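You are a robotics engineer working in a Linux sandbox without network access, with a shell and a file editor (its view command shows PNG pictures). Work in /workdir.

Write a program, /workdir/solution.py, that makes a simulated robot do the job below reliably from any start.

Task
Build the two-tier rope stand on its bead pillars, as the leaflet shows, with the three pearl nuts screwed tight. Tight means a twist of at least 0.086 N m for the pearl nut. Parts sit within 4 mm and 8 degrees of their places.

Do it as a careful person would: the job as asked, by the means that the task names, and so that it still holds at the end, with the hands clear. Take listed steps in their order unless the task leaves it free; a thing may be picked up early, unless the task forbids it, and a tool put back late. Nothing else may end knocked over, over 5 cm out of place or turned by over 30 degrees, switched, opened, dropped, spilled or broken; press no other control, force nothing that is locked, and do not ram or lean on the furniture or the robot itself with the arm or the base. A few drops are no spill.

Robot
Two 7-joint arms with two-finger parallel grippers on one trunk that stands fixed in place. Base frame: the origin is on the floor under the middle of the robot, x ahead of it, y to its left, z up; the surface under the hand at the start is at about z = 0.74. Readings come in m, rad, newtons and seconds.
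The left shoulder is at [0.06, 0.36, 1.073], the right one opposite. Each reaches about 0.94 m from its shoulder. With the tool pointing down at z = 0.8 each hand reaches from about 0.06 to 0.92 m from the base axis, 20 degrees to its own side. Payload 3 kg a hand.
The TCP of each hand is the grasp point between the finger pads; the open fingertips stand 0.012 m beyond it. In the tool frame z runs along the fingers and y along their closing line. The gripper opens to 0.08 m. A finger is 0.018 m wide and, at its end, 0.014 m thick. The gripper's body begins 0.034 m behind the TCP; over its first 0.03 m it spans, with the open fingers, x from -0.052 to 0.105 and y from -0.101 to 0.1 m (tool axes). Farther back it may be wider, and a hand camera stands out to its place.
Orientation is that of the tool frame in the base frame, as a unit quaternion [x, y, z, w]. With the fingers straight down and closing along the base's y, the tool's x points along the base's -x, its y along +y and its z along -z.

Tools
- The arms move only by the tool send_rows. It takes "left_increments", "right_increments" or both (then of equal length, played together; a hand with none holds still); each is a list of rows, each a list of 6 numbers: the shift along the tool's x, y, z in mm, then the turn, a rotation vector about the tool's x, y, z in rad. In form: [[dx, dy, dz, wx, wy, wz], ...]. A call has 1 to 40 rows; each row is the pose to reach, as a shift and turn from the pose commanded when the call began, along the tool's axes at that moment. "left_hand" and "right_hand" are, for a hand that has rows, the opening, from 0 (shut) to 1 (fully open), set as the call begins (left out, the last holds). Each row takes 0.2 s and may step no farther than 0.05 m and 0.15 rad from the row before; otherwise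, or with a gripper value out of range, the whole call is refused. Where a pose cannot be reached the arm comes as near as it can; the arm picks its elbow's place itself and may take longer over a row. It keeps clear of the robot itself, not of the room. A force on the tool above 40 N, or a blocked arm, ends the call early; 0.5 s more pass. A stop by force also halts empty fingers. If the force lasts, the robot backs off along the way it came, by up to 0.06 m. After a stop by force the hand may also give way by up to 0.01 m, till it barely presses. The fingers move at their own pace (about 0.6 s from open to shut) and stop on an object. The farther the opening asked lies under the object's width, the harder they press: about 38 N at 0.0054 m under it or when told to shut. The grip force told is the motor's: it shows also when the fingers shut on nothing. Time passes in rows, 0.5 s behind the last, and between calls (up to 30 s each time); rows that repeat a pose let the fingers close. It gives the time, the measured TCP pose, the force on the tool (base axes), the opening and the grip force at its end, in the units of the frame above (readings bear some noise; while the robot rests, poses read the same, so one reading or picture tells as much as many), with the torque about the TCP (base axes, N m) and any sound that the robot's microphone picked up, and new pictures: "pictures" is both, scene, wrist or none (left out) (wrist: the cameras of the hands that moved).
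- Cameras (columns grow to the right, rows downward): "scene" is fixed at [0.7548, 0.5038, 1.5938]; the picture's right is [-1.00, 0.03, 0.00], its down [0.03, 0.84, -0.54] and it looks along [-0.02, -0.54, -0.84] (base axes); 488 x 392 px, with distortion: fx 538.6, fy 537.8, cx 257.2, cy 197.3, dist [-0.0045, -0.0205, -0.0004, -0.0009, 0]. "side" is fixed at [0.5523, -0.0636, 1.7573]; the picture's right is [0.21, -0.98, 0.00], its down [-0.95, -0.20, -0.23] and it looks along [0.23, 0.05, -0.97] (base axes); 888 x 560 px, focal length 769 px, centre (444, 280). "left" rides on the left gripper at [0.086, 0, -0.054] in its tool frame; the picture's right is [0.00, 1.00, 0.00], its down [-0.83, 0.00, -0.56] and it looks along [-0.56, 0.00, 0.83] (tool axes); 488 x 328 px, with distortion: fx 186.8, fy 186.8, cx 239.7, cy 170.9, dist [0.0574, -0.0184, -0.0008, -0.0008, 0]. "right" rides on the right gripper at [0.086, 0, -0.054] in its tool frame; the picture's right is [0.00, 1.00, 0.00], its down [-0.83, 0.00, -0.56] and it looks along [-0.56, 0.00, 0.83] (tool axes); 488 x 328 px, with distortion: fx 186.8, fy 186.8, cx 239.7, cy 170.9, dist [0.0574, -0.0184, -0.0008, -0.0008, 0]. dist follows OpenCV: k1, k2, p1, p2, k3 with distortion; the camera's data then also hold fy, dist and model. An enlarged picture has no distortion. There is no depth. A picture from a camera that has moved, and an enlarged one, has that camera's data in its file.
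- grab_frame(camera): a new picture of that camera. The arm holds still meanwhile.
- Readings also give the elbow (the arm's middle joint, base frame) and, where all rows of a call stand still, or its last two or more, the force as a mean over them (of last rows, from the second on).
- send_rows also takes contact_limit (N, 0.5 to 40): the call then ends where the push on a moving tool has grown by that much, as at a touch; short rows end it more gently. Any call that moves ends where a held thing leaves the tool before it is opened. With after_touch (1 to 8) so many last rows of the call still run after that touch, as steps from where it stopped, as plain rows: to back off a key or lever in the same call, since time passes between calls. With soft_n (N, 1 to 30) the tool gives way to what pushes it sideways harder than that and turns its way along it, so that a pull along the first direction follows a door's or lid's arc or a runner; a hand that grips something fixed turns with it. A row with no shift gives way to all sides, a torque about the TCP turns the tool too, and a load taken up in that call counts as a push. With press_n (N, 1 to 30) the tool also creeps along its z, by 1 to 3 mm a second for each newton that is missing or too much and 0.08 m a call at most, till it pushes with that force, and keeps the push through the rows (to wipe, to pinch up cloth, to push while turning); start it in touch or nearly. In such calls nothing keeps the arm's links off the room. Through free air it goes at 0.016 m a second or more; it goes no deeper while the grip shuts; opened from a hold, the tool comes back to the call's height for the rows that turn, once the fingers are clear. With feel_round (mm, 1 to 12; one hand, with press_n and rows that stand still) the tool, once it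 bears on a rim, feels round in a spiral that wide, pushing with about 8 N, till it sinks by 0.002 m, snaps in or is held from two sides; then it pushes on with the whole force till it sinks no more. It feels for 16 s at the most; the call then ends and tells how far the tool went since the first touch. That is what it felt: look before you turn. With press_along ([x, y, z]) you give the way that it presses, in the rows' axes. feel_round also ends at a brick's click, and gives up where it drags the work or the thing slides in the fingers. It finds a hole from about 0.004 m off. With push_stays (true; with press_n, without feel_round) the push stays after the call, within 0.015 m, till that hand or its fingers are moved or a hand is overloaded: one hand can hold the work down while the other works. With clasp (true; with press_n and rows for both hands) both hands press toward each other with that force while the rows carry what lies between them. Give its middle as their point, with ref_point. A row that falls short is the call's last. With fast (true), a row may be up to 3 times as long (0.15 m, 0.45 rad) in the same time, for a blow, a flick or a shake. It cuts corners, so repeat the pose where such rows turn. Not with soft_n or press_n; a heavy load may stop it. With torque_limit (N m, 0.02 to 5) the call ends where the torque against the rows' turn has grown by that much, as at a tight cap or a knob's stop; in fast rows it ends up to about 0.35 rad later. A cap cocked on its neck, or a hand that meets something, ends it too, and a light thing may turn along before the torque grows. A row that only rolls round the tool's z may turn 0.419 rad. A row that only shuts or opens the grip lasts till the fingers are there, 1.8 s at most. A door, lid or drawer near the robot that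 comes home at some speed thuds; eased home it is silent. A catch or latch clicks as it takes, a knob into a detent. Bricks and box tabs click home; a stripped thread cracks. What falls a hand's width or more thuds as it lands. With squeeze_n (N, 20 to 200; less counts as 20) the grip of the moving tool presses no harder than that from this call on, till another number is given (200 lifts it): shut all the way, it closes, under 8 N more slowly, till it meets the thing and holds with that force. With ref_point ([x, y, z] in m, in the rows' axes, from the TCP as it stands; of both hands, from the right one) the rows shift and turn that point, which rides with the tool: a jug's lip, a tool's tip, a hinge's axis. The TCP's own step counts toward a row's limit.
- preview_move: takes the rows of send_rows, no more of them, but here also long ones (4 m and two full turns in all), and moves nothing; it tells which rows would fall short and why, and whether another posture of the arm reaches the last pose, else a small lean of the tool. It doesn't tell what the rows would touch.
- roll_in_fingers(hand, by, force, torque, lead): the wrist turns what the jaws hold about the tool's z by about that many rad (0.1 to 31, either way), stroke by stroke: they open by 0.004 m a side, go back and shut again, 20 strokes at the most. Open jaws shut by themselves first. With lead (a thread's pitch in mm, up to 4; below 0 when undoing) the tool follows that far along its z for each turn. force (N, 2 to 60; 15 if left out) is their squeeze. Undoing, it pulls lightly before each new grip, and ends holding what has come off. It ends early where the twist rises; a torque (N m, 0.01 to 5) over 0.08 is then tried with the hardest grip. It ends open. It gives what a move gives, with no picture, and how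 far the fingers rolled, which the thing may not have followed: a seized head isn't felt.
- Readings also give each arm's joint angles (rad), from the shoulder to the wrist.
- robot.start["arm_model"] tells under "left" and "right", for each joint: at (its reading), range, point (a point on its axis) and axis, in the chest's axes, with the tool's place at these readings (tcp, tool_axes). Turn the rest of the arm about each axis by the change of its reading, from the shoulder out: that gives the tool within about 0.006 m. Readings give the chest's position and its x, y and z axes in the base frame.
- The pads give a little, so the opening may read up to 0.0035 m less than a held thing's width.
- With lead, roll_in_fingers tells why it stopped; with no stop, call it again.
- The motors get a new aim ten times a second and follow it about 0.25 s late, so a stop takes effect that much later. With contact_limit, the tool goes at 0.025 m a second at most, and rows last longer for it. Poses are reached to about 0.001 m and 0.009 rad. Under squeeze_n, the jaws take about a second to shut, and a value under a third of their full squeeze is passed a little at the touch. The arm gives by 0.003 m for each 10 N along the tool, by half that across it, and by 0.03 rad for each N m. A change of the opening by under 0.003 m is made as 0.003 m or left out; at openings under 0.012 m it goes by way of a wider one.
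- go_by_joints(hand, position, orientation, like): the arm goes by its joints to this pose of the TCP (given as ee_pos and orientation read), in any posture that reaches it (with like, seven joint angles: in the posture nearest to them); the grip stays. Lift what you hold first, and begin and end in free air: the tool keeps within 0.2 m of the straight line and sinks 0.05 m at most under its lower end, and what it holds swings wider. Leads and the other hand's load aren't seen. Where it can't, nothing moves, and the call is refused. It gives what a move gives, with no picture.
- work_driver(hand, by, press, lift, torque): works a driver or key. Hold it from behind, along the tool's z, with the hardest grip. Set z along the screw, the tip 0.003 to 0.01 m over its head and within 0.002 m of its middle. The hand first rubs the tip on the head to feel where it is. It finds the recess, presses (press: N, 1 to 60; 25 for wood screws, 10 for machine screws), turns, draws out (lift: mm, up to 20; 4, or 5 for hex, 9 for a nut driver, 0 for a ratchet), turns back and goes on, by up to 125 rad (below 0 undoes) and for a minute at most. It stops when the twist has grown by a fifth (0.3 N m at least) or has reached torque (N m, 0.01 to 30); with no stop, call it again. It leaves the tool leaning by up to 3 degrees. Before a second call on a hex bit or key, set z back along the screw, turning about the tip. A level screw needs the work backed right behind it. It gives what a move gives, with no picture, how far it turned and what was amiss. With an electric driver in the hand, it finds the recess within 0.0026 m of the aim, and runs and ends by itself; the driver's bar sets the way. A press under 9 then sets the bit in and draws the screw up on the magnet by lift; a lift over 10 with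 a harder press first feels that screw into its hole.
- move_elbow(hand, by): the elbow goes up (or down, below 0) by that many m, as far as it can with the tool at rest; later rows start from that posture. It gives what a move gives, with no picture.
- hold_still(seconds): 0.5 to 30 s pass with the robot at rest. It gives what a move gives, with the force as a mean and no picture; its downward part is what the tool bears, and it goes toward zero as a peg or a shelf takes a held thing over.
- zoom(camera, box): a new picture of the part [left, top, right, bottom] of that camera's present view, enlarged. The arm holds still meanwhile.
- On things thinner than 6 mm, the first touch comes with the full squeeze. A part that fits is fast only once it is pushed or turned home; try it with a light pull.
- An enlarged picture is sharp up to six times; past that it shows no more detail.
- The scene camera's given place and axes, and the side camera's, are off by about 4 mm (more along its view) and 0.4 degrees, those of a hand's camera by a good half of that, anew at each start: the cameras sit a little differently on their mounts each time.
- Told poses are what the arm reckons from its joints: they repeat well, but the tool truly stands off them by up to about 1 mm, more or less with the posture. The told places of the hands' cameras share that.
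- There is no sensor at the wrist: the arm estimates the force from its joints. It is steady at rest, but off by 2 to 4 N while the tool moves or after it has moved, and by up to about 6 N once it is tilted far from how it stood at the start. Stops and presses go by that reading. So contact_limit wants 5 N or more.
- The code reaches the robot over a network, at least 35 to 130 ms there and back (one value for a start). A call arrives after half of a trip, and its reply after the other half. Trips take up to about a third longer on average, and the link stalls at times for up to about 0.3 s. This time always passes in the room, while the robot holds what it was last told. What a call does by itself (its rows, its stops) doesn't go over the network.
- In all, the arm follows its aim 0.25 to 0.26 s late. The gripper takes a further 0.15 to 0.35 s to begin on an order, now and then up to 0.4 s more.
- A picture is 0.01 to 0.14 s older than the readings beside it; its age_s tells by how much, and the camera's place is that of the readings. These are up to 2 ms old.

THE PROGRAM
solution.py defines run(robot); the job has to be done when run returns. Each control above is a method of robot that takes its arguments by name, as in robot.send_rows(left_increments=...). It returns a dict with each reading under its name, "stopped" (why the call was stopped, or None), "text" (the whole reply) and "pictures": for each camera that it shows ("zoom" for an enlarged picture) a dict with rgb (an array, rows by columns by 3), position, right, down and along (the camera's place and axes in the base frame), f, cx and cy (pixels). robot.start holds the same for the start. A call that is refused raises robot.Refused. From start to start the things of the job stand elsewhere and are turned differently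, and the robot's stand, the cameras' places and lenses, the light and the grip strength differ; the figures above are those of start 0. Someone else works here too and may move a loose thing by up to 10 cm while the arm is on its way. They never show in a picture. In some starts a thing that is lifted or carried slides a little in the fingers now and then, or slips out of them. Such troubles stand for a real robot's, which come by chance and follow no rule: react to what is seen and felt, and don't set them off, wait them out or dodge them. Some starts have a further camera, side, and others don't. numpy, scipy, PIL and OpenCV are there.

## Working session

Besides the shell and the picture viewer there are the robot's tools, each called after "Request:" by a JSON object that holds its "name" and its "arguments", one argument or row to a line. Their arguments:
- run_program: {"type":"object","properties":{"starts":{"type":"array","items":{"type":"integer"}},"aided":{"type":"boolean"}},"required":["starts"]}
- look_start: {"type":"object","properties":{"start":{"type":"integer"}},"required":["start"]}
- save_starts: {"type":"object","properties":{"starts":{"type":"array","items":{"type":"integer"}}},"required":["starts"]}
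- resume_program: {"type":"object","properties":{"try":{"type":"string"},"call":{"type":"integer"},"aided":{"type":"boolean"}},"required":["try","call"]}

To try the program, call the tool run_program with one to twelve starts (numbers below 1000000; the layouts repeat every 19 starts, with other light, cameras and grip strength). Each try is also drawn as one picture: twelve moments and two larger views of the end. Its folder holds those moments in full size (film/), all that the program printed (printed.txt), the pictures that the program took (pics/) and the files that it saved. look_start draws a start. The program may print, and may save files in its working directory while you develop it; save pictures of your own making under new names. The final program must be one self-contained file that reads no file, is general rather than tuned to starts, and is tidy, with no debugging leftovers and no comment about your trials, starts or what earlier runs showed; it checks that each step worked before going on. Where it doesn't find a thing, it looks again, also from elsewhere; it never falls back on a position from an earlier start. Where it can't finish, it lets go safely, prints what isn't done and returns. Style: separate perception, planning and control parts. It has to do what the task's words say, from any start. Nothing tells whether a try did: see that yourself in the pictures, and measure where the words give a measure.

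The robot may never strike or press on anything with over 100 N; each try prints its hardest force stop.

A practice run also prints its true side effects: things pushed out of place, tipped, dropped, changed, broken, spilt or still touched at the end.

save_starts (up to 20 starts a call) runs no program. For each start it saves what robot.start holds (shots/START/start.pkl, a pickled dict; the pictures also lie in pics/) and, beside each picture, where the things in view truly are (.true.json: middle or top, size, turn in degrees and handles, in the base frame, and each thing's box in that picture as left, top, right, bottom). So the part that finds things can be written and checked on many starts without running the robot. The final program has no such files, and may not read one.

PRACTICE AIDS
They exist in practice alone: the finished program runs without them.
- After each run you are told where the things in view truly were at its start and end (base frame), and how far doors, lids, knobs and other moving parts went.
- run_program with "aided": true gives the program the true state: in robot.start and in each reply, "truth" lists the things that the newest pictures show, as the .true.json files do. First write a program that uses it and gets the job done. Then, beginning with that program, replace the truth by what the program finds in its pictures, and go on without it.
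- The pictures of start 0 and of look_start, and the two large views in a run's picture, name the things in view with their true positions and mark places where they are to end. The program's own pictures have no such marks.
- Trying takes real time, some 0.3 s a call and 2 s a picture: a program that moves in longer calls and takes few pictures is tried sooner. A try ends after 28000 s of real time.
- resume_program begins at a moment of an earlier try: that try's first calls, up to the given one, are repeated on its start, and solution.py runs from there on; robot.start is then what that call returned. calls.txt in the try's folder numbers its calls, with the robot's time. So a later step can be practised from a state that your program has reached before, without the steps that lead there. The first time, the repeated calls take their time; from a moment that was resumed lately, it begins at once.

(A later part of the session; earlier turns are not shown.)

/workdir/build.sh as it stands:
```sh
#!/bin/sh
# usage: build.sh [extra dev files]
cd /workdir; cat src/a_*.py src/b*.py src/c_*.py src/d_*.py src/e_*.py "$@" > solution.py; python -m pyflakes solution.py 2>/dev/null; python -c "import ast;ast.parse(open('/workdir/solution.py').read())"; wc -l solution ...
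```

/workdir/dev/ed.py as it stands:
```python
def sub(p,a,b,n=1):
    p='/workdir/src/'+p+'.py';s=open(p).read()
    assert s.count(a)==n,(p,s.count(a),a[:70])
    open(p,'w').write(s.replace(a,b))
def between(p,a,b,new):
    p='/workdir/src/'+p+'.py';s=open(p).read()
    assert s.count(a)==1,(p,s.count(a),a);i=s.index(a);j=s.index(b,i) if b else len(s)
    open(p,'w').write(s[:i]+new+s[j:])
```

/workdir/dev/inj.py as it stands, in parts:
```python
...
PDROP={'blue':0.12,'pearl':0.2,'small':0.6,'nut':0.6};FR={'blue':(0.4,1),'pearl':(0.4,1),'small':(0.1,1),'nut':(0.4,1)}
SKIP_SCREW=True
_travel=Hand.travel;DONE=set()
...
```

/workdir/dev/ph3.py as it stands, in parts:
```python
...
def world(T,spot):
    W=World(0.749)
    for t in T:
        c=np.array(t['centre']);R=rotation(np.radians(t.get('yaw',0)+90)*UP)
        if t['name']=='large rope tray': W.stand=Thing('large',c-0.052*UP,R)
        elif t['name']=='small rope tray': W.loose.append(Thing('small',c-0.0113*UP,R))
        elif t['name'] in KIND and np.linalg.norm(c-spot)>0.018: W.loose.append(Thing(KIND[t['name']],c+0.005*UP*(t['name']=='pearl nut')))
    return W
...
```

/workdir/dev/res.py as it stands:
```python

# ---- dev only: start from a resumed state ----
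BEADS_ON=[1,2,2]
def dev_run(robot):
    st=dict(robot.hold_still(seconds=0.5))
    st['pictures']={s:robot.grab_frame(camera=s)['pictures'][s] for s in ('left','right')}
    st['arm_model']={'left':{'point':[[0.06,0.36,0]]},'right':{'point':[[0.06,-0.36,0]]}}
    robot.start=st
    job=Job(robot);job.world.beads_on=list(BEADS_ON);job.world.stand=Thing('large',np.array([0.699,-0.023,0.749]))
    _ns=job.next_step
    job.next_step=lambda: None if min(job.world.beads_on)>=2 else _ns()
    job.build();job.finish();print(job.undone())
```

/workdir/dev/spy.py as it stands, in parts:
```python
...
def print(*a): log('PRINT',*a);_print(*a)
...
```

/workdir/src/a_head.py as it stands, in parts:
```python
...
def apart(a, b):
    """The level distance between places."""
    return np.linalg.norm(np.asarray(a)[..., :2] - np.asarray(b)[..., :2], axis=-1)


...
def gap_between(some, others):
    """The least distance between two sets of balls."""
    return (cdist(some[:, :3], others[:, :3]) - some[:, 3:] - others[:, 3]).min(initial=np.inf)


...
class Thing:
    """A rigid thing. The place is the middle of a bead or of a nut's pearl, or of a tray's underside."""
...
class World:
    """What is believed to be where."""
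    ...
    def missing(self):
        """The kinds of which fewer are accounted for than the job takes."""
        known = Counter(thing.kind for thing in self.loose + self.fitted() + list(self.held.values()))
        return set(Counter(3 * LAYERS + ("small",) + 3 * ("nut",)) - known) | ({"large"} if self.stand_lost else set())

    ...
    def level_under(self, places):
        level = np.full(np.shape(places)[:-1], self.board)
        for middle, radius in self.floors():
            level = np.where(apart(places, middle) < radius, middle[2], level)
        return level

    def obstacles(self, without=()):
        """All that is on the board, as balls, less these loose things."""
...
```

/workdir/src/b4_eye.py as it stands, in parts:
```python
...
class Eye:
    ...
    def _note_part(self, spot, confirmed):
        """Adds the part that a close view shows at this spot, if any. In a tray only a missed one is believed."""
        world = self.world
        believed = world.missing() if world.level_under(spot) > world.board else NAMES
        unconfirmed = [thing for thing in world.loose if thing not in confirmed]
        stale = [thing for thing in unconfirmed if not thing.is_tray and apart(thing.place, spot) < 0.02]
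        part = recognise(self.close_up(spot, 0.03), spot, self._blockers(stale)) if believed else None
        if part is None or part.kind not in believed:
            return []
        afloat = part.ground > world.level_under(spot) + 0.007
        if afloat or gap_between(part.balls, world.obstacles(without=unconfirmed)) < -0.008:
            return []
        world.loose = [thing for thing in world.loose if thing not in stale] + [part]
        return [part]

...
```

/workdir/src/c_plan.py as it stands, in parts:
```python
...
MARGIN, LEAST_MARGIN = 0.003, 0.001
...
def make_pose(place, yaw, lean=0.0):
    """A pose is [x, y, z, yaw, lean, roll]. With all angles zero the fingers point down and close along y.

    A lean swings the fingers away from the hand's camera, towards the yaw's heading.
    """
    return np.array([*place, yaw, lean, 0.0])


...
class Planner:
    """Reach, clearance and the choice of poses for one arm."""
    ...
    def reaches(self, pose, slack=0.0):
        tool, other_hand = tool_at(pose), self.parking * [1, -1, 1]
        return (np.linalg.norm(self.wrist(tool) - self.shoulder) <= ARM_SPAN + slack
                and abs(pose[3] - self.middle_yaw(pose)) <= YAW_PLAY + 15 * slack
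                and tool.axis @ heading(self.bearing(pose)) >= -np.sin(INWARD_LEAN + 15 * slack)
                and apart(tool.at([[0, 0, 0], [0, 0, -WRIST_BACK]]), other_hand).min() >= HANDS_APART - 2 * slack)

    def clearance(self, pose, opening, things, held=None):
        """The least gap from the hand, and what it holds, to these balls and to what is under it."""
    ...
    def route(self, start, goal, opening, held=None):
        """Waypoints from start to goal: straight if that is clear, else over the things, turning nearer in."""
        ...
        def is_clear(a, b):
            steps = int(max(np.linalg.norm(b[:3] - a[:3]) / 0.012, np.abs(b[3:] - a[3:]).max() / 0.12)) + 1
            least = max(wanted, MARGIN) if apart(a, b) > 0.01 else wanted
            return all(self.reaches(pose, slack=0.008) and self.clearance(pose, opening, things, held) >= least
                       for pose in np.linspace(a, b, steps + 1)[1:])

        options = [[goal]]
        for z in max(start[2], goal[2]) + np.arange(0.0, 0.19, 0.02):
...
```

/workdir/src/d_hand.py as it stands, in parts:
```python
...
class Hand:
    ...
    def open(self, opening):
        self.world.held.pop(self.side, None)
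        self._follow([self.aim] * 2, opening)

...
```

```bash
cd /workdir && python3 - <<'E'
import sys;sys.path.insert(0,'dev')
from ed import *
sub('b4_eye','''        afloat = part.ground > world.level_under(spot) + 0.007
        if afloat or gap_between(part.balls, world.obstacles(without=unconfirmed)) < -0.008:
            return []
''','''        gap = gap_between(part.balls, world.obstacles(without=unconfirmed))
        perches = part.stands and gap < 0.002 and part.kind in world.missing()  # as it may on a rim
        if gap < -0.008 or part.ground > world.level_under(spot) + 0.007 and not perches:
            return []
''')
sub('c_plan','''            least = max(wanted, MARGIN) if apart(a, b) > 0.01 else wanted
            return all(self.reaches(pose, slack=0.008) and self.clearance(pose, opening, things, held) >= least
                       for pose in np.linspace(a, b, steps + 1)[1:])
''','''            least = max(wanted, MARGIN) if apart(a, b) > 0.01 else wanted
            at_hand = [self.reaches(pose, slack=0.008) for pose in np.linspace(a, b, steps + 1)]
            return at_hand == sorted(at_hand) and all(  # it may begin beyond the usual reach, but not leave it
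                self.clearance(pose, opening, things, held) >= least for pose in np.linspace(a, b, steps + 1)[1:])
''')
E
n=$(grep -n "stand is not where" runs/033_start170/log.txt | head -1 | cut -d: -f1); sed -n "$((n-14)),$((n+14))p" runs/033_start170/log.txt | cut -c1-200; grep -n -B3 -A8 "DROP 4" runs/033_start167/log.txt | cut -c1-200; grep fit_stand runs/033_start167/log.txt | sed -n 12,14p
```

```text
[753] > 369 put_on 2
[753] > 369 pick_up right nut [ 0.7505 -0.2271  0.7706] tilt 0 [ 0.7505 -0.2271  0.7756 10.     -0.      0.    ]
[757]    370 448.7 r [0.7504, -0.2272, 0.8257] w 0.0405 0.1 f [-1.3, -0.7, -0.1] tz 0.24 q [0.1, 0.8, 0.1, 1.6, -0.1, 0.8, 0.1] {'right_hand': 0.5} 
[759]     ~ 373 fit_part nut [ 0.7507 -0.2272  0.772 ] tilt 0 share 0.87 ERR [ 0.7 -0.2 -0. ] tilt 0/0
[761]     ~ 374 recognise [0.774  0.0066 0.7647] None None
[762]    375 452.4 r [0.7508, -0.227, 0.8127] w 0.0405 0.0 f [-1.0, -0.9, 1.4] tz 0.22 q [0.1, 0.8, 0.1, 1.6, -0.1, 0.8, 0.1] {} 
[764]    376 454.4 r [0.7505, -0.227, 0.7765] w 0.0405 0.0 f [-1.6, -0.9, 0.9] tz 0.12 q [0.1, 0.9, 0.1, 1.5, -0.1, 0.7, 0.1] {'contact_limit': 6.0} 
[771]    377 455.8 r [0.7504, -0.2271, 0.7765] w 0.0241 22.6 f [-1.5, -0.9, 1.1] tz 0.12 q [0.1, 0.9, 0.1, 1.5, -0.1, 0.7, 0.1] {'squeeze_n': 25.0, 'right_hand': 0.0} 
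[775]    378 456.8 r [0.7503, -0.2271, 0.8024] w 0.0241 22.6 f [0.1, -0.3, -0.5] tz -0.11 q [0.1, 0.8, 0.1, 1.5, -0.1, 0.8, 0.1] {} 
[780]    379 460.1 r [0.6704, -0.0687, 0.8991] w 0.0241 23.0 f [0.2, 0.1, 0.1] tz -0.01 q [0.3, 0.6, 0.1, 1.7, -0.1, 0.9, 0.3] {} 
[783]     ~ 382 fit_part nut [ 0.6714 -0.0689  0.8939] tilt 0 share 0.75 ERR [ 1.4  0.1 -0.1] tilt 0/0
[783]     ~ 382 fit_part nut [ 0.6694 -0.0693  0.8949] tilt 5 share 0.77 ERR [-0.2 -0.2  0.9] tilt 5/0
[784]     ~ 383 fit_stand large [ 0.6891 -0.0323  0.7494] tilt 0 share 0.1 ERR [-36.9 -18.3   0.4] tilt 0/0 dyaw -14.0
[784]     ~ 383 fit_stand large [ 0.7118 -0.024   0.7502] tilt 0 share 0.06 ERR [-14.2 -10.    1.2] tilt 0/0 dyaw -20.5
[784] PRINT Setback: the stand is not where it was.
[784] > 383 get_clear
[786]    384 463.4 r [0.6702, -0.0692, 0.9352] w 0.0241 22.2 f [-1.4, -0.4, -0.6] tz -0.04 q [0.3, 0.5, 0.1, 1.7, -0.1, 0.9, 0.3] {} 
[786] > 384 survey
[789]     ~ 386 fit_rim small [ 0.7262 -0.0131  0.8362] tilt 1 share 0.82 ERR [-0.7  0.8 -0.5] tilt 1/0 dyaw -16.0
[789]     ~ 386 fit_stand large [ 0.7265 -0.0134  0.7487] tilt 0 share 0.58 ERR [ 0.5  0.6 -0.3] tilt 0/0 dyaw 0.6
[789] > 386 set_down right
[793]    387 467.8 r [0.7492, -0.2255, 0.8083] w 0.0241 22.6 f [-0.9, -0.7, 0.8] tz 0.02 q [0.0, 0.8, 0.2, 1.6, -0.2, 0.8, -0.5] {} 
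[796]    388 469.6 r [0.7491, -0.2253, 0.7772] w 0.0241 23.7 f [-0.6, -1.1, 1.0] tz 0.09 q [0.1, 0.9, 0.2, 1.5, -0.2, 0.7, -0.5] {'contact_limit': 6.0} 
[797]    389 470.8 r [0.7491, -0.2253, 0.7772] w 0.0403 0.0 f [-0.5, -1.2, 1.2] tz 0.1 q [0.1, 0.9, 0.2, 1.5, -0.2, 0.7, -0.5] {'right_hand': 0.5} 
[798]    390 471.8 r [0.7494, -0.2256, 0.8073] w 0.0403 0.1 f [0.4, 0.0, -0.2] tz 0.04 q [0.1, 0.8, 0.2, 1.6, -0.2, 0.8, -0.5] {} 
[798] > 390 get_clear
[799]    391 473.2 r [0.7495, -0.2256, 0.8073] w 0.0522 0.1 f [0.2, -0.1, -0.3] tz 0.04 q [0.1, 0.8, 0.2, 1.6, -0.2, 0.8, -0.5] {'right_hand': 0.654} 
[802]    392 475.8 r [0.75, -0.2265, 0.9353] w 0.0522 0.0 f [-0.1, -0.6, -0.4] tz 0.0 q [0.0, 0.6, 0.2, 1.5, -0.1, 1.0, -0.5] {} 
[802] > 392 survey
124-[222]    134 143.5 l [0.7947, 0.1101, 0.7915] w 0.0291 19.6 f [0.5, 0.7, -0.3] tz -0.07 q [0.3, 1.1, 0.1, 1.0, -0.1, 1.0, 0.0] {} 
125-[225]    135 145.5 l [0.7555, 0.0781, 0.8884] w 0.0291 20.1 f [1.4, 0.9, -0.5] tz 0.01 q [0.3, 0.8, 0.1, 1.3, -0.1, 1.0, 0.1] {} 
126-[226]    136 147.2 l [0.6769, 0.0143, 0.8878] w 0.0591 0.0 f [-0.3, 0.4, -1.2] tz -0.03 q [0.4, 0.7, 0.1, 1.5, -0.1, 0.9, 0.2] {'left_hand': 0.739} 
127:[229] DROP 4 pearl [1, 1, 2] [([32.0, 81.0, 51.0], 0)]
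128-[231]    140 151.1 l [0.6769, 0.0142, 0.8873] w 0.0 16.4 f [-0.3, 0.3, -0.9] tz -0.01 q [0.4, 0.7, 0.1, 1.5, -0.1, 0.9, 0.2] {'left_hand': 0.0} 
129-[231] PRINT Setback: the pearl bead slipped out of the fingers.
130-[231] > 140 get_clear
131-[232]    141 152.6 l [0.6769, 0.0142, 0.8873] w 0.0239 0.0 f [-0.5, 0.2, -1.0] tz -0.01 q [0.4, 0.7, 0.1, 1.5, -0.1, 0.9, 0.2] {'left_hand': 0.3} 
132-[233]    142 154.2 l [0.6763, 0.0146, 0.9356] w 0.0239 0.0 f [0.6, -0.2, 0.0] tz -0.09 q [0.4, 0.6, 0.1, 1.5, -0.1, 1.0, 0.2] {} 
133-[233] > 142 survey
134-[235]     ~ 144 fit_rim large [ 0.6979 -0.0237  0.7486] tilt 1 share 0.76 ERR [-0.5 -0.3 -0.4] tilt 1/0 dyaw -0.0
135-[235]     ~ 144 fit_stand large [ 0.6981 -0.0236  0.7484] tilt 0 share 0.51 ERR [-0.9 -0.6 -0.6] tilt 0/0 dyaw 0.2
[196]     ~ 119 fit_stand large [ 0.6989 -0.0233  0.7486] tilt 0 share 0.63 ERR [-0.1 -0.3 -0.4] tilt 0/0 dyaw 0.4
[197]     ~ 119 fit_stand large [ 0.6989 -0.0233  0.7486] tilt 0 share 0.63 ERR [-0.1 -0.3 -0.4] tilt 0/0 dyaw 0.4
[235]     ~ 144 fit_stand large [ 0.6981 -0.0236  0.7484] tilt 0 share 0.51 ERR [-0.9 -0.6 -0.6] tilt 0/0 dyaw 0.2
```

```bash
cd /workdir && python3 - <<'E'
import sys;sys.path.insert(0,'dev')
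from ed import *
sub('c_plan','''            at_hand = [self.reaches(pose, slack=0.008) for pose in np.linspace(a, b, steps + 1)]
            return at_hand == sorted(at_hand) and all(  # it may begin beyond the usual reach, but not leave it
                self.clearance(pose, opening, things, held) >= least for pose in np.linspace(a, b, steps + 1)[1:])
''','''            poses = np.linspace(a, b, steps + 1)
            in_reach = [self.reaches(pose, slack=0.008) for pose in poses]
            if in_reach != sorted(in_reach):  # a leg may come into the arm's reach, but not leave it
                return False
            return all(self.clearance(pose, opening, things, held) >= least for pose in poses[1:])
''')
E
cat > tmp/r1.py <<'E'
for f in ['src/a_head.py','src/c_plan.py']: exec(open(f).read())
np.set_printoptions(precision=3,suppress=True)
W=World(0.749,Thing('large',np.array([0.694,-0.025,0.749])),False);W.beads_on=[3,3,3];W.top_on=True;W.nut_turn={0:0.,1:0.,2:0.}
P=Planner('right',np.array([0.06,-0.36,1.073]),W)
start=np.r_[0.6713,-0.0659,0.8979,np.radians([-114,-25,0])]
print(P.reaches(start,0.008))
for goal in (make_pose(P.parking,0.0),make_pose([0.72,-0.17,0.95],0.0),make_pose([0.69,-0.1,0.97],0.5),make_pose([0.738,-0.025,0.92],3.5)):
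    print(np.array(P.route(start,goal,0.04)))
E
python3 tmp/r1.py; sed -i 's/^BEADS_ON=.*/BEADS_ON=[1,1,2]/' dev/res.py; ./build.sh dev/spy.py dev/res.py
```

```text
False
[[ 0.46 -0.33  0.98  0.    0.    0.  ]]
[[ 0.72 -0.17  0.95  0.    0.    0.  ]]
[[ 0.69 -0.1   0.97  0.5   0.    0.  ]]
[[ 0.671 -0.066  0.92  -1.99  -0.436  0.   ]
 [ 0.738 -0.025  0.92   3.5    0.     0.   ]
 [ 0.738 -0.025  0.92   3.5    0.     0.   ]]
1968 solution.py
```

Request:
{"name": "resume_program", "arguments": {
  "try": "033_start167",
  "call": 142,
  "aided": true
}}

```text
start 167: the program ran to its end; ended at 267 s after 100 calls; force stops 0; side effects: none; picture: runs/034_start167/film.png
truly, at the start (base frame, m): large rope tray middle [0.8, -0.05, 0.801], turned -90.0 degrees; small rope tray middle [0.82, -0.265, 0.76], turned -90.0 degrees; pillar bead middle [0.865, 0.11, 0.762], turned -90.0 degrees; pillar bead middle [0.795, 0.18, 0.762], turned -90.0 degrees; pillar bead middle [0.725, 0.25, 0.762], turned -90.0 degrees; pillar pearl middle [0.795, 0.11, 0.762], turned -90.0 degrees; pillar pearl middle [0.725, 0.18, 0.762], turned -90.0 degrees; pillar pearl middle [0.865, 0.25, 0.762], turned -90.0 degrees; pillar bead middle [0.725, 0.11, 0.762], turned -90.0 degrees; pillar bead middle [0.865, 0.18, 0.762], turned -90.0 degrees; pillar bead middle [0.795, 0.25, 0.762], turned -90.0 degrees; pearl nut middle [0.685, -0.2, 0.767], turned -90.0 degrees; pearl nut middle [0.685, -0.275, 0.767], turned -90.0 degrees; pearl nut middle [0.685, -0.35, 0.767], turned -90.0 degrees; brown work board middle [0.755, -0.05, 0.744], turned -90.0 degrees
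truly, at the end (base frame, m): large rope tray middle [0.699, -0.023, 0.801], turned -90.0 degrees; small rope tray middle [0.82, -0.265, 0.76], turned -90.0 degrees; pillar bead middle [0.865, 0.11, 0.762], turned -90.0 degrees; pillar bead middle [0.795, 0.18, 0.762], turned -90.0 degrees; pillar bead middle [0.676, -0.062, 0.772], turned -89.0 degrees; pillar pearl middle [0.742, -0.023, 0.798], turned -92.0 degrees; pillar pearl middle [0.677, -0.062, 0.798], turned -91.0 degrees; pillar pearl middle [0.677, 0.015, 0.798], turned -90.0 degrees; pillar bead middle [0.676, 0.014, 0.772], turned -90.0 degrees; pillar bead middle [0.865, 0.18, 0.762], turned -90.0 degrees; pillar bead middle [0.743, -0.024, 0.772], turned -88.0 degrees; pearl nut middle [0.685, -0.2, 0.767], turned -90.0 degrees; pearl nut middle [0.685, -0.275, 0.767], turned -90.0 degrees; pearl nut middle [0.685, -0.35, 0.767], turned -90.0 degrees
['3 bead(s) not threaded', '1 small tray not put on', '3 nut(s) not screwed tight']
```

```bash
cd /workdir && grep -E "recognise|pick_up|PRINT|drag|set_down" runs/034_start167/log.txt | grep -v "None None" | cut -c1-170
```

```text
[185]     ~ 13 recognise [0.8644 0.1071 0.7642] blue [0.8648 0.1089 0.7625] tilt 0 ERR [-0.2 -1.1  0.5] tilt 0/0
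[185]     ~ 14 recognise [0.7945 0.1779 0.7642] blue [0.795  0.1791 0.7623] tilt 0 ERR [-0.  -0.9  0.3] tilt 0/0
[186]     ~ 15 recognise [0.8645 0.1789 0.7642] blue [0.8648 0.1789 0.7625] tilt 0 ERR [-0.2 -1.1  0.5] tilt 0/0
[186]     ~ 16 recognise [0.8682 0.2486 0.7642] pearl [0.8653 0.2489 0.762 ] tilt 0 ERR [ 0.3 -1.1 -0. ] tilt 0/0
[203]     ~ 29 recognise [ 0.6862 -0.2024  0.7642] nut [ 0.6853 -0.2006  0.7699] tilt 0 ERR [ 0.3 -0.6 -2.1] tilt 0/0
[203]     ~ 30 recognise [ 0.686  -0.2802  0.7642] nut [ 0.6853 -0.2762  0.7699] tilt 0 ERR [ 0.3 -1.2 -2.1] tilt 0/0
[204]     ~ 31 recognise [ 0.6859 -0.3581  0.7642] nut [ 0.6851 -0.3515  0.7703] tilt 0 ERR [ 0.1 -1.5 -1.7] tilt 0/0
[251]     ~ 55 recognise [0.7308 0.0504 0.7742] pearl [0.7309 0.0568 0.7981] tilt 2 ERR [-0.1 -1.2 -1.9] tilt 2/0
[251] > 55 pick_up left pearl [0.7309 0.0568 0.7981] tilt 2 [  0.7309   0.0568   0.8056 -20.      -0.       0.    ]
[288] > 75 pick_up left pearl [0.8653 0.2489 0.762 ] tilt 0 [  0.8642   0.2491   0.767  -10.      12.      -0.    ]
[329] PRINT ['3 bead(s) not threaded', '1 small tray not put on', '3 nut(s) not screwed tight']
```

```bash
cd /workdir && mkdir -p old/src_035 && cp src/* old/src_035/ && sed -i "s/^SKIP_SCREW=True/SKIP_SCREW=False/; s/^PDROP=.*;FR/PDROP={'blue':0.15,'pearl':0.25,'small':0.4,'nut':0.5};FR/" dev/inj.py && ./build.sh dev/spy.py dev/inj.py
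```

```text
1983 solution.py
```

Request:
{"name": "run_program", "arguments": {
  "starts": [175,176,177,178,179,180,181,182],
  "aided": true
}}

```text
start 175: the program ran to its end; ended at 1030 s after 749 calls; force stops 0; side effects: none; picture: runs/035_start175/film.png
truly, at the start (base frame, m): large rope tray middle [0.8, -0.05, 0.801], turned -90.0 degrees; small rope tray middle [0.82, -0.265, 0.76], turned -90.0 degrees; pillar bead middle [0.865, 0.11, 0.762], turned -90.0 degrees; pillar bead middle [0.795, 0.18, 0.762], turned -90.0 degrees; pillar bead middle [0.725, 0.25, 0.762], turned -90.0 degrees; pillar pearl middle [0.795, 0.11, 0.762], turned -90.0 degrees; pillar pearl middle [0.725, 0.18, 0.762], turned -90.0 degrees; pillar pearl middle [0.865, 0.25, 0.762], turned -90.0 degrees; pillar bead middle [0.725, 0.11, 0.762], turned -90.0 degrees; pillar bead middle [0.865, 0.18, 0.762], turned -90.0 degrees; pillar bead middle [0.795, 0.25, 0.762], turned -90.0 degrees; pearl nut middle [0.685, -0.2, 0.767], turned -90.0 degrees; pearl nut middle [0.685, -0.275, 0.767], turned -90.0 degrees; pearl nut middle [0.685, -0.35, 0.767], turned -90.0 degrees; brown work board middle [0.755, -0.05, 0.744], turned -90.0 degrees
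truly, at the end (base frame, m): large rope tray middle [0.799, -0.049, 0.801], turned -90.0 degrees; small rope tray middle [0.799, -0.049, 0.848], turned -91.0 degrees; pillar bead middle [0.776, -0.087, 0.824], turned -99.0 degrees; pillar bead middle [0.843, -0.049, 0.824], turned -30.0 degrees; pillar bead middle [0.777, -0.011, 0.824], turned 97.0 degrees; pillar pearl middle [0.777, -0.011, 0.798], turned -90.0 degrees; pillar pearl middle [0.777, -0.088, 0.798], turned -83.0 degrees; pillar pearl middle [0.843, -0.049, 0.798], turned 73.0 degrees; pillar bead middle [0.843, -0.048, 0.772], turned -97.0 degrees; pillar bead middle [0.776, -0.011, 0.772], turned -84.0 degrees; pillar bead middle [0.778, -0.087, 0.772], turned -124.0 degrees; pearl nut middle [0.777, -0.087, 0.861], turned -126.0 degrees; pearl nut middle [0.843, -0.049, 0.861], turned -104.0 degrees; pearl nut middle [0.777, -0.011, 0.861], turned -107.0 degrees
Setback: the blue bead slipped out of the fingers.
Setback: the blue bead slipped out of the fingers.
Setback: the blue bead slipped out of the fingers.
Setback: the pearl bead slipped out of the fingers.
The stand is built; its nuts took 0.23, 0.18, 0.23 N m.

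start 176: the program ran to its end; ended at 1040 s after 789 calls; force stops 0; side effects: none; picture: runs/035_start176/film.png
truly, at the start (base frame, m): large rope tray middle [0.787, -0.062, 0.801], turned -90.0 degrees; small rope tray middle [0.807, -0.277, 0.76], turned -90.0 degrees; pillar bead middle [0.852, 0.098, 0.762], turned -90.0 degrees; pillar bead middle [0.782, 0.168, 0.762], turned -90.0 degrees; pillar bead middle [0.712, 0.238, 0.762], turned -90.0 degrees; pillar pearl middle [0.782, 0.098, 0.762], turned -90.0 degrees; pillar pearl middle [0.712, 0.168, 0.762], turned -90.0 degrees; pillar pearl middle [0.852, 0.238, 0.762], turned -90.0 degrees; pillar bead middle [0.712, 0.098, 0.762], turned -90.0 degrees; pillar bead middle [0.852, 0.168, 0.762], turned -90.0 degrees; pillar bead middle [0.782, 0.238, 0.762], turned -90.0 degrees; pearl nut middle [0.672, -0.212, 0.767], turned -90.0 degrees; pearl nut middle [0.672, -0.287, 0.767], turned -90.0 degrees; pearl nut middle [0.672, -0.362, 0.767], turned -90.0 degrees; brown work board middle [0.742, -0.062, 0.744], turned -90.0 degrees
truly, at the end (base frame, m): large rope tray middle [0.788, -0.063, 0.801], turned -90.0 degrees; small rope tray middle [0.788, -0.063, 0.848], turned -90.0 degrees; pillar bead middle [0.832, -0.062, 0.824], turned -157.0 degrees; pillar bead middle [0.766, -0.101, 0.824], turned -89.0 degrees; pillar bead middle [0.766, -0.101, 0.772], turned -89.0 degrees; pillar pearl middle [0.831, -0.063, 0.798], turned 83.0 degrees; pillar pearl middle [0.766, -0.1, 0.798], turned -89.0 degrees; pillar pearl middle [0.766, -0.025, 0.798], turned -92.0 degrees; pillar bead middle [0.831, -0.063, 0.772], turned -90.0 degrees; pillar bead middle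 [0.766, -0.025, 0.824], turned -87.0 degrees; pillar bead middle [0.766, -0.024, 0.772], turned -117.0 degrees; pearl nut middle [0.766, -0.101, 0.861], turned -113.0 degrees; pearl nut middle [0.832, -0.063, 0.861], turned -113.0 degrees; pearl nut middle [0.766, -0.024, 0.861], turned -111.0 degrees
Setback: the blue bead slipped out of the fingers.
Setback: the pearl bead slipped out of the fingers.
Setback: the blue bead slipped out of the fingers.
Setback: the small tray slipped out of the fingers.
Setback: the nut is not tight yet.
The stand is built; its nuts took 0.20, 0.28, 0.16 N m.

start 177: the program ran to its end; ended at 1027 s after 765 calls; force stops 0; side effects: none; picture: runs/035_start177/film.png
truly, at the start (base frame, m): large rope tray middle [0.789, -0.059, 0.801], turned -89.0 degrees; small rope tray middle [0.812, -0.274, 0.76], turned -89.0 degrees; pillar bead middle [0.851, 0.102, 0.762], turned -89.0 degrees; pillar bead middle [0.78, 0.171, 0.762], turned -89.0 degrees; pillar bead middle [0.709, 0.24, 0.762], turned -89.0 degrees; pillar pearl middle [0.781, 0.101, 0.762], turned -89.0 degrees; pillar pearl middle [0.71, 0.17, 0.762], turned -89.0 degrees; pillar pearl middle [0.849, 0.242, 0.762], turned -89.0 degrees; pillar bead middle [0.711, 0.1, 0.762], turned -89.0 degrees; pillar bead middle [0.85, 0.172, 0.762], turned -89.0 degrees; pillar bead middle [0.779, 0.241, 0.762], turned -89.0 degrees; pearl nut middle [0.676, -0.211, 0.767], turned -89.0 degrees; pearl nut middle [0.677, -0.286, 0.767], turned -89.0 degrees; pearl nut middle [0.678, -0.361, 0.767], turned -89.0 degrees; brown work board middle [0.744, -0.06, 0.744], turned -89.0 degrees
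truly, at the end (base frame, m): large rope tray middle [0.789, -0.059, 0.801], turned -90.0 degrees; small rope tray middle [0.788, -0.059, 0.848], turned -90.0 degrees; pillar bead middle [0.833, -0.059, 0.824], turned 57.0 degrees; pillar bead middle [0.833, -0.059, 0.772], turned -88.0 degrees; pillar bead middle [0.767, -0.097, 0.772], turned -88.0 degrees; pillar pearl middle [0.766, -0.02, 0.798], turned -97.0 degrees; pillar pearl middle [0.767, -0.097, 0.798], turned -91.0 degrees; pillar pearl middle [0.832, -0.059, 0.798], turned -86.0 degrees; pillar bead middle [0.766, -0.02, 0.772], turned -91.0 degrees; pillar bead middle [0.767, -0.021, 0.824], turned -91.0 degrees; pillar bead middle [0.768, -0.097, 0.824], turned -53.0 degrees; pearl nut middle [0.767, -0.097, 0.861], turned -111.0 degrees; pearl nut middle [0.833, -0.059, 0.861], turned -144.0 degrees; pearl nut middle [0.767, -0.021, 0.861], turned -109.0 degrees
Setback: the blue bead slipped out of the fingers.
Setback: the pearl bead slipped out of the fingers.
Setback: the blue bead slipped out of the fingers.
Setback: the nut slipped out of the fingers.
Setback: the nut slipped out of the fingers.
The stand is built; its nuts took 0.25, 0.27, 0.32 N m.

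start 178: the program ran to its end; ended at 1166 s after 881 calls; force stops 0; side effects: none; picture: runs/035_start178/film.png
truly, at the start (base frame, m): large rope tray middle [0.8, -0.05, 0.801], turned -90.0 degrees; small rope tray middle [0.82, -0.265, 0.76], turned -90.0 degrees; pillar bead middle [0.865, 0.11, 0.762], turned -90.0 degrees; pillar bead middle [0.795, 0.18, 0.762], turned -90.0 degrees; pillar bead middle [0.725, 0.25, 0.762], turned -90.0 degrees; pillar pearl middle [0.795, 0.11, 0.762], turned -90.0 degrees; pillar pearl middle [0.725, 0.18, 0.762], turned -90.0 degrees; pillar pearl middle [0.865, 0.25, 0.762], turned -90.0 degrees; pillar bead middle [0.725, 0.11, 0.762], turned -90.0 degrees; pillar bead middle [0.865, 0.18, 0.762], turned -90.0 degrees; pillar bead middle [0.795, 0.25, 0.762], turned -90.0 degrees; pearl nut middle [0.685, -0.2, 0.767], turned -90.0 degrees; pearl nut middle [0.685, -0.275, 0.767], turned -90.0 degrees; pearl nut middle [0.685, -0.35, 0.767], turned -90.0 degrees; brown work board middle [0.755, -0.05, 0.744], turned -90.0 degrees
truly, at the end (base frame, m): large rope tray middle [0.8, -0.051, 0.801], turned -91.0 degrees; small rope tray middle [0.799, -0.051, 0.848], turned -91.0 degrees; pillar bead middle [0.844, -0.052, 0.824], turned -92.0 degrees; pillar bead middle [0.777, -0.089, 0.824], turned -91.0 degrees; pillar bead middle [0.777, -0.089, 0.772], turned -81.0 degrees; pillar pearl middle [0.844, -0.051, 0.798], turned -137.0 degrees; pillar pearl middle [0.777, -0.088, 0.798], turned -91.0 degrees; pillar pearl middle [0.779, -0.013, 0.798], turned 114.0 degrees; pillar bead middle [0.844, -0.051, 0.772], turned -91.0 degrees; pillar bead middle [0.778, -0.013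, 0.824], turned -91.0 degrees; pillar bead middle [0.778, -0.013, 0.772], turned -91.0 degrees; pearl nut middle [0.844, -0.052, 0.861], turned -116.0 degrees; pearl nut middle [0.779, -0.013, 0.861], turned -88.0 degrees; pearl nut middle [0.778, -0.089, 0.861], turned -35.0 degrees
Setback: the blue bead is not where it was.
Setback: the blue bead slipped out of the fingers.
Setback: the pearl bead slipped out of the fingers.
Setback: the pearl bead slipped out of the fingers.
Setback: the pearl bead slipped out of the fingers.
Setback: the blue bead slipped out of the fingers.
Setback: the nut slipped out of the fingers.
Setback: the nut slipped out of the fingers.
Setback: the nut slipped out of the fingers.
The stand is built; its nuts took 0.30, 0.37, 0.38 N m.

start 179: the program ran to its end; ended at 1224 s after 898 calls; force stops 0; side effects: tt nut on the floor; picture: runs/035_start179/film.png
truly, at the start (base frame, m): large rope tray middle [0.8, -0.05, 0.801], turned -90.0 degrees; small rope tray middle [0.82, -0.265, 0.76], turned -90.0 degrees; pillar bead middle [0.865, 0.11, 0.762], turned -90.0 degrees; pillar bead middle [0.795, 0.18, 0.762], turned -90.0 degrees; pillar bead middle [0.725, 0.25, 0.762], turned -90.0 degrees; pillar pearl middle [0.795, 0.11, 0.762], turned -90.0 degrees; pillar pearl middle [0.725, 0.18, 0.762], turned -90.0 degrees; pillar pearl middle [0.865, 0.25, 0.762], turned -90.0 degrees; pillar bead middle [0.725, 0.11, 0.762], turned -90.0 degrees; pillar bead middle [0.865, 0.18, 0.762], turned -90.0 degrees; pillar bead middle [0.795, 0.25, 0.762], turned -90.0 degrees; pearl nut middle [0.685, -0.2, 0.767], turned -90.0 degrees; pearl nut middle [0.685, -0.275, 0.767], turned -90.0 degrees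; pearl nut middle [0.685, -0.35, 0.767], turned -90.0 degrees; brown work board middle [0.755, -0.05, 0.744], turned -90.0 degrees
truly, at the end (base frame, m): large rope tray middle [0.686, -0.027, 0.801], turned -88.0 degrees; small rope tray middle [0.685, -0.027, 0.848], turned -88.0 degrees; pillar bead middle [0.729, -0.025, 0.824], turned -88.0 degrees; pillar bead middle [0.665, -0.066, 0.824], turned -88.0 degrees; pillar bead middle [0.665, -0.065, 0.772], turned -88.0 degrees; pillar pearl middle [0.661, 0.01, 0.798], turned -94.0 degrees; pillar pearl middle [0.666, -0.065, 0.798], turned -128.0 degrees; pillar pearl middle [0.73, -0.024, 0.798], turned -85.0 degrees; pillar bead middle [0.662, 0.01, 0.772], turned -88.0 degrees; pillar bead middle [0.662, 0.011, 0.824], turned -87.0 degrees; pillar bead middle [0.729, -0.025, 0.772], turned -85.0 degrees; pearl nut middle [0.73, -0.025, 0.861], turned -111.0 degrees; pearl nut middle [0.662, 0.011, 0.861], turned -79.0 degrees; pearl nut middle [0.437, -0.05, 0.013], turned 177.0 degrees
Setback: the pearl bead slipped out of the fingers.
Setback: the pearl bead slipped out of the fingers.
Setback: the pearl bead slipped out of the fingers.
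Setback: the small tray slipped out of the fingers.
Setback: the small tray slipped out of the fingers.
Setback: the nut slipped out of the fingers.
Setback: the nut slipped out of the fingers.
Setback: no nut is to be seen.
Setback: no nut is to be seen.
Setback: no nut is to be seen.
Setback: no nut is to be seen.
Setback: no nut is to be seen.
Setback: no nut is to be seen.
Not done: 3 nut(s) not screwed tight.

start 180: the program ran to its end; ended at 896 s after 710 calls; force stops 0; side effects: none; picture: runs/035_start180/film.png
truly, at the start (base frame, m): large rope tray middle [0.795, -0.053, 0.801], turned -89.0 degrees; small rope tray middle [0.819, -0.267, 0.76], turned -89.0 degrees; pillar bead middle [0.857, 0.108, 0.762], turned -89.0 degrees; pillar bead middle [0.786, 0.177, 0.762], turned -89.0 degrees; pillar bead middle [0.715, 0.246, 0.762], turned -89.0 degrees; pillar pearl middle [0.787, 0.107, 0.762], turned -89.0 degrees; pillar pearl middle [0.716, 0.176, 0.762], turned -89.0 degrees; pillar pearl middle [0.855, 0.248, 0.762], turned -89.0 degrees; pillar bead middle [0.717, 0.106, 0.762], turned -89.0 degrees; pillar bead middle [0.856, 0.178, 0.762], turned -89.0 degrees; pillar bead middle [0.785, 0.247, 0.762], turned -89.0 degrees; pearl nut middle [0.683, -0.205, 0.767], turned -89.0 degrees; pearl nut middle [0.684, -0.28, 0.767], turned -89.0 degrees; pearl nut middle [0.686, -0.355, 0.767], turned -89.0 degrees; brown work board middle [0.75, -0.054, 0.744], turned -89.0 degrees
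truly, at the end (base frame, m): large rope tray middle [0.795, -0.052, 0.801], turned -89.0 degrees; small rope tray middle [0.794, -0.053, 0.848], turned -89.0 degrees; pillar bead middle [0.838, -0.052, 0.824], turned -90.0 degrees; pillar bead middle [0.773, -0.09, 0.824], turned -89.0 degrees; pillar bead middle [0.773, -0.09, 0.772], turned -89.0 degrees; pillar pearl middle [0.772, -0.015, 0.798], turned -79.0 degrees; pillar pearl middle [0.774, -0.09, 0.798], turned -89.0 degrees; pillar pearl middle [0.838, -0.051, 0.798], turned -91.0 degrees; pillar bead middle [0.839, -0.051, 0.772], turned -90.0 degrees; pillar bead middle [0.772, -0.015, 0.824], turned -89.0 degrees; pillar bead middle [0.771, -0.014, 0.772], turned -90.0 degrees; pearl nut middle [0.773, -0.091, 0.861], turned -108.0 degrees; pearl nut middle [0.839, -0.051, 0.861], turned -119.0 degrees; pearl nut middle [0.772, -0.015, 0.861], turned -115.0 degrees
Setback: the blue bead is not where it was.
Setback: the blue bead slipped out of the fingers.
Setback: the nut slipped out of the fingers.
Setback: the nut is not tight yet.
The stand is built; its nuts took 0.21, 0.24, 0.29 N m.

start 181: the program ran to its end; ended at 1130 s after 805 calls; force stops 0; side effects: none; picture: runs/035_start181/film.png
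truly, at the start (base frame, m): large rope tray middle [0.798, -0.056, 0.801], turned -90.0 degrees; small rope tray middle [0.817, -0.271, 0.76], turned -90.0 degrees; pillar bead middle [0.863, 0.104, 0.762], turned -90.0 degrees; pillar bead middle [0.793, 0.174, 0.762], turned -90.0 degrees; pillar bead middle [0.723, 0.244, 0.762], turned -90.0 degrees; pillar pearl middle [0.793, 0.104, 0.762], turned -90.0 degrees; pillar pearl middle [0.723, 0.174, 0.762], turned -90.0 degrees; pillar pearl middle [0.863, 0.244, 0.762], turned -90.0 degrees; pillar bead middle [0.723, 0.104, 0.762], turned -90.0 degrees; pillar bead middle [0.863, 0.174, 0.762], turned -90.0 degrees; pillar bead middle [0.793, 0.244, 0.762], turned -90.0 degrees; pearl nut middle [0.682, -0.206, 0.767], turned -90.0 degrees; pearl nut middle [0.682, -0.281, 0.767], turned -90.0 degrees; pearl nut middle [0.682, -0.356, 0.767], turned -90.0 degrees; brown work board middle [0.753, -0.056, 0.744], turned -90.0 degrees
truly, at the end (base frame, m): large rope tray middle [0.681, -0.028, 0.801], turned -89.0 degrees; small rope tray middle [0.68, -0.028, 0.848], turned -89.0 degrees; pillar bead middle [0.725, -0.027, 0.824], turned -90.0 degrees; pillar bead middle [0.66, -0.066, 0.824], turned -88.0 degrees; pillar bead middle [0.66, -0.067, 0.772], turned -88.0 degrees; pillar pearl middle [0.659, 0.009, 0.798], turned -88.0 degrees; pillar pearl middle [0.66, -0.066, 0.798], turned -88.0 degrees; pillar pearl middle [0.725, -0.027, 0.798], turned -90.0 degrees; pillar bead middle [0.725, -0.027, 0.772], turned -88.0 degrees; pillar bead middle [0.658, 0.009, 0.824], turned -79.0 degrees; pillar bead middle [0.659, 0.01, 0.772], turned -86.0 degrees; pearl nut middle [0.725, -0.027, 0.861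], turned -105.0 degrees; pearl nut middle [0.902, -0.17, 0.761], turned -80.0 degrees; pearl nut middle [0.658, 0.009, 0.861], turned -111.0 degrees
Setback: the blue bead slipped out of the fingers.
Setback: the nut slipped out of the fingers.
Setback: no nut is to be seen.
Setback: no nut is to be seen.
Setback: no nut is to be seen.
Setback: no nut is to be seen.
Setback: no nut is to be seen.
Setback: no nut is to be seen.
Not done: 3 nut(s) not screwed tight.

start 182: the program ran to its end; ended at 1372 s after 961 calls; force stops 0; side effects: none; picture: runs/035_start182/film.png
truly, at the start (base frame, m): large rope tray middle [0.8, -0.05, 0.801], turned -90.0 degrees; small rope tray middle [0.82, -0.265, 0.76], turned -90.0 degrees; pillar bead middle [0.865, 0.11, 0.762], turned -90.0 degrees; pillar bead middle [0.795, 0.18, 0.762], turned -90.0 degrees; pillar bead middle [0.725, 0.25, 0.762], turned -90.0 degrees; pillar pearl middle [0.795, 0.11, 0.762], turned -90.0 degrees; pillar pearl middle [0.725, 0.18, 0.762], turned -90.0 degrees; pillar pearl middle [0.865, 0.25, 0.762], turned -90.0 degrees; pillar bead middle [0.725, 0.11, 0.762], turned -90.0 degrees; pillar bead middle [0.865, 0.18, 0.762], turned -90.0 degrees; pillar bead middle [0.795, 0.25, 0.762], turned -90.0 degrees; pearl nut middle [0.685, -0.2, 0.767], turned -90.0 degrees; pearl nut middle [0.685, -0.275, 0.767], turned -90.0 degrees; pearl nut middle [0.685, -0.35, 0.767], turned -90.0 degrees; brown work board middle [0.755, -0.05, 0.744], turned -90.0 degrees
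truly, at the end (base frame, m): large rope tray middle [0.801, -0.051, 0.801], turned -90.0 degrees; small rope tray middle [0.801, -0.05, 0.848], turned -91.0 degrees; pillar bead middle [0.844, -0.051, 0.824], turned -90.0 degrees; pillar bead middle [0.777, -0.089, 0.824], turned -90.0 degrees; pillar bead middle [0.777, -0.089, 0.772], turned -90.0 degrees; pillar pearl middle [0.779, -0.012, 0.798], turned -90.0 degrees; pillar pearl middle [0.778, -0.088, 0.798], turned -93.0 degrees; pillar pearl middle [0.845, -0.051, 0.798], turned -90.0 degrees; pillar bead middle [0.779, -0.013, 0.772], turned -90.0 degrees; pillar bead middle [0.778, -0.013, 0.824], turned -90.0 degrees; pillar bead middle [0.844, -0.051, 0.772], turned -90.0 degrees; pearl nut middle [0.845, -0.051, 0.861], turned -116.0 degrees; pearl nut middle [0.779, -0.013, 0.861], turned -85.0 degrees; pearl nut middle [0.778, -0.089, 0.861], turned -149.0 degrees
Setback: the pearl bead slipped out of the fingers.
Setback: the small tray slipped out of the fingers.
Setback: the nut slipped out of the fingers.
Setback: the nut slipped out of the fingers.
Setback: the nut slipped out of the fingers.
Setback: no nut is to be seen.
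Setback: no nut is to be seen.
Setback: no nut is to be seen.
Setback: the place for the nut is not free.
The stand is built; its nuts took 0.37, 0.34, 0.34 N m.
```

```bash
cd /workdir && for r in 179 181 182; do echo "== $r"; grep -E "DROP|PRINT|> [0-9]+ (drag|pick_up|set_down)|recognise" runs/035_start$r/log.txt | awk '/DROP 1[0-2] nut/{on=1} on' | sed 's/  */ /g' | cut -c1-150 | uniq -f3 | head -$([ $r = 179 ] && echo 16 || echo 34); done; grep -B3 "DROP 12" runs/035_start179/log.txt runs/033_start169/log.txt runs/035_start181/log.txt -h | cut -c1-150
```

```text
== 179
[649] DROP 10 nut [3, 3, 3] [([-77.0, -86.0, 13.0], 87)]
[651] PRINT Setback: the nut slipped out of the fingers.
[666] ~ 381 recognise [ 0.6249 -0.1204 0.7648] nut [ 0.6239 -0.117 0.7614] tilt 88 ERR [ 0.4 -0.4 -0.8] tilt 88/87
[666] > 381 pick_up right nut [ 0.6862 -0.2764 0.7699] tilt 0 [ 0.6862 -0.2764 0.7749 10. -0. 0. ]
[1357] > 483 pick_up right nut [ 0.686 -0.2008 0.7699] tilt 0 [ 0.686 -0.2008 0.7749 40. -0. 0. ]
[1381] DROP 11 nut [3, 3, 3] [([-2.0, -171.0, 18.0], 0)]
[1383] PRINT Setback: the nut slipped out of the fingers.
[1389] ~ 503 recognise [ 0.69 -0.2025 0.7648] nut [ 0.6885 -0.2004 0.7707] tilt 0 ERR [ 0.5 -0.4 -1.3] tilt 0/0
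[1393] ~ 504 recognise [ 0.6242 -0.1173 0.7638] nut [ 0.6236 -0.1167 0.7615] tilt 89 ERR [ 0.2 -0.1 -0.6] tilt 89/87
[1393] > 504 pick_up right nut [ 0.6885 -0.2004 0.7707] tilt 0 [ 0.6885 -0.2004 0.7757 -40. -0. 0. ]
[1724] > 606 drag nut [ 0.6236 -0.1167 0.7615] tilt 89
[1836] PRINT Setback: no nut is to be seen.
[1997] ~ 765 recognise [ 0.6335 -0.0853 0.7741] None None
[2032] ~ 783 recognise [0.6892 0.0151 0.8581] None None
[2056] PRINT Setback: no nut is to be seen.
[2118] ~ 840 recognise [0.6394 0.0334 0.7741] None None
== 181
[1221] DROP 11 nut [3, 3, 3] [([215.0, -140.0, 12.0], 87)]
[1224] PRINT Setback: the nut slipped out of the fingers.
[1305] > 453 pick_up right nut [ 0.6825 -0.2053 0.7705] tilt 0 [ 0.6825 -0.2053 0.7755 40. -0. 0. ]
[1638] PRINT Setback: no nut is to be seen.
[1671] ~ 581 recognise [ 0.6452 -0.0942 0.7741] None None
[1691] ~ 592 recognise [ 0.5678 -0.0599 0.7639] None None
[1707] ~ 602 recognise [ 0.6793 -0.1063 0.7741] None None
[1717] PRINT Setback: no nut is to be seen.
[1739] ~ 624 recognise [ 0.6271 -0.0836 0.7741] None None
[1743] ~ 625 recognise [ 0.739 -0.0429 0.8581] nut [ 0.7183 -0.0167 0.855 ] tilt 90 ERR [-4.1 6. -6. ] tilt 90/0
[1783] ~ 646 recognise [ 0.6799 -0.1064 0.7741] None None
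[1800] PRINT Setback: no nut is to be seen.
[1836] ~ 680 recognise [ 0.6259 -0.0827 0.7741] None None
[1840] ~ 681 recognise [0.6894 0.0912 0.7639] None None
[1878] PRINT Setback: no nut is to be seen.
[1919] ~ 732 recognise [ 0.7581 -0.0982 0.7639] None None
[1950] PRINT Setback: no nut is to be seen.
[1984] ~ 775 recognise [ 0.6243 -0.0829 0.7741] None None
[2003] ~ 785 recognise [ 0.5866 -0.0185 0.7639] None None
[2006] ~ 786 recognise [ 0.5685 -0.0675 0.7639] None None
[2023] ~ 796 recognise [ 0.6797 -0.106 0.7741] None None
[2033] PRINT Setback: no nut is to be seen.
[2036] PRINT Not done: 3 nut(s) not screwed tight.
== 182
[509] DROP 10 nut [3, 3, 3] [([-20.0, -55.0, 115.0], 30)]
[511] PRINT Setback: the nut slipped out of the fingers.
[522] ~ 306 recognise [ 0.6871 -0.0944 0.8587] pearl [ 0.7033 -0.1132 0.8353] tilt 85 ERR [ 29.3 -49.2 37.3] tilt 85/0
[532] ~ 312 recognise [ 0.6789 -0.0809 0.8587] nut [ 0.6787 -0.0844 0.8678] tilt 0 ERR [ 1.7 -2.4 -1.2] tilt 0/30
[536] > 312 pick_up right nut [ 0.687 -0.2762 0.7705] tilt 0 [ 0.687 -0.2762 0.7755 10. -0. 0. ]
[547] ~ 317 recognise [ 0.938 -0.216 0.7641] None None
[1166] > 414 pick_up right nut [ 0.6868 -0.2006 0.77 ] tilt 0 [ 0.6868 -0.2006 0.775 60. -0. 0. ]
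[1508] > 516 pick_up right nut [ 0.6787 -0.0844 0.8678] tilt 0 [ 0.6787 -0.0844 0.8753 85. -0. 0. ]
[1530] DROP 12 nut [3, 3, 3] [([14.0, -42.0, 106.0], 87)]
[1531] PRINT Setback: the nut slipped out of the fingers.
[1579] ~ 559 recognise [ 0.7022 -0.0768 0.859 ] nut [ 0.7003 -0.0739 0.8558] tilt 89 ERR [ 1.1 0.9 -0.3] tilt 89/87
[1582] > 559 pick_up right nut [ 0.7003 -0.0739 0.8558] tilt 89 [ 0.7 -0.0735 0.8642 130. 25. 0. ]
[1593] ~ 564 recognise [0.6943 0.1814 0.7641] None None
[1604] > 568 set_down right
[1612] PRINT Setback: the nut slipped out of the fingers.
[1637] ~ 589 recognise [0.7909 0.1473 0.7641] None None
[1666] ~ 606 recognise [ 0.7615 -0.0966 0.7641] None None
[1681] ~ 616 recognise [ 0.619 -0.1652 0.7641] None None
[1690] ~ 620 recognise [ 0.5857 -0.1905 0.7641] None None
[1700] ~ 625 recognise [0.6964 0.3679 0.7641] None None
[1700] PRINT Setback: no nut is to be seen.
[1707] ~ 628 recognise [0.7009 0.3722 0.7641] None None
[1715] ~ 632 recognise [0.7486 0.1445 0.7641] None None
[1728] ~ 638 recognise [ 0.7588 -0.2475 0.7641] None None
[1787] ~ 672 recognise [0.6997 0.3723 0.7641] None None
[1794] PRINT Setback: no nut is to be seen.
[1800] ~ 679 recognise [ 0.7557 -0.0592 0.775 ] None None
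[1869] ~ 718 recognise [ 0.6947 -0.1047 0.775 ] None None
[1883] ~ 726 recognise [0.7007 0.372 0.7641] None None
[1883] PRINT Setback: no nut is to be seen.
[1889] ~ 729 recognise [0.6984 0.3698 0.7641] None None
[1926] ~ 749 recognise [0.5498 0.1036 0.7641] None None
[1953] ~ 764 recognise [ 0.6956 -0.105 0.775 ] None None
[1957] ~ 765 recognise [ 0.5687 -0.1763 0.7641] nut [ 0.5713 -0.181 0.7514] tilt 89 ERR [ 1.3 -0.6 -1.6] tilt 89/87
[798]    419 517.1 r [0.6683, -0.1422, 0.8034] w 0.0244 25.1 f [0.5, 0.5, -2.9] tz -0.07 q [-0.3, 0.8, 0.6, 2.0, -0.1, 0.3, -1.0] {} 
[800]    420 518.1 r [0.6681, -0.1415, 0.8279] w 0.0244 25.1 f [-1.3, -0.6, -0.1] tz -0.03 q [-0.3, 0.7, 0.6, 2.0, -0.1, 0.3, -1.0] {} 
[803]    421 519.7 r [0.6684, -0.1189, 0.9] w 0.0545 0.1 f [-1.0, -0.8, -0.7] tz 0.0 q [-0.3, 0.6, 0.7, 2.0, -0.0, 0.4, -1.0] {'right_hand': 0.68} hea
[806] DROP 12 nut [3, 3, 3] [([-41.0, -252.0, -731.0], 0)]
```

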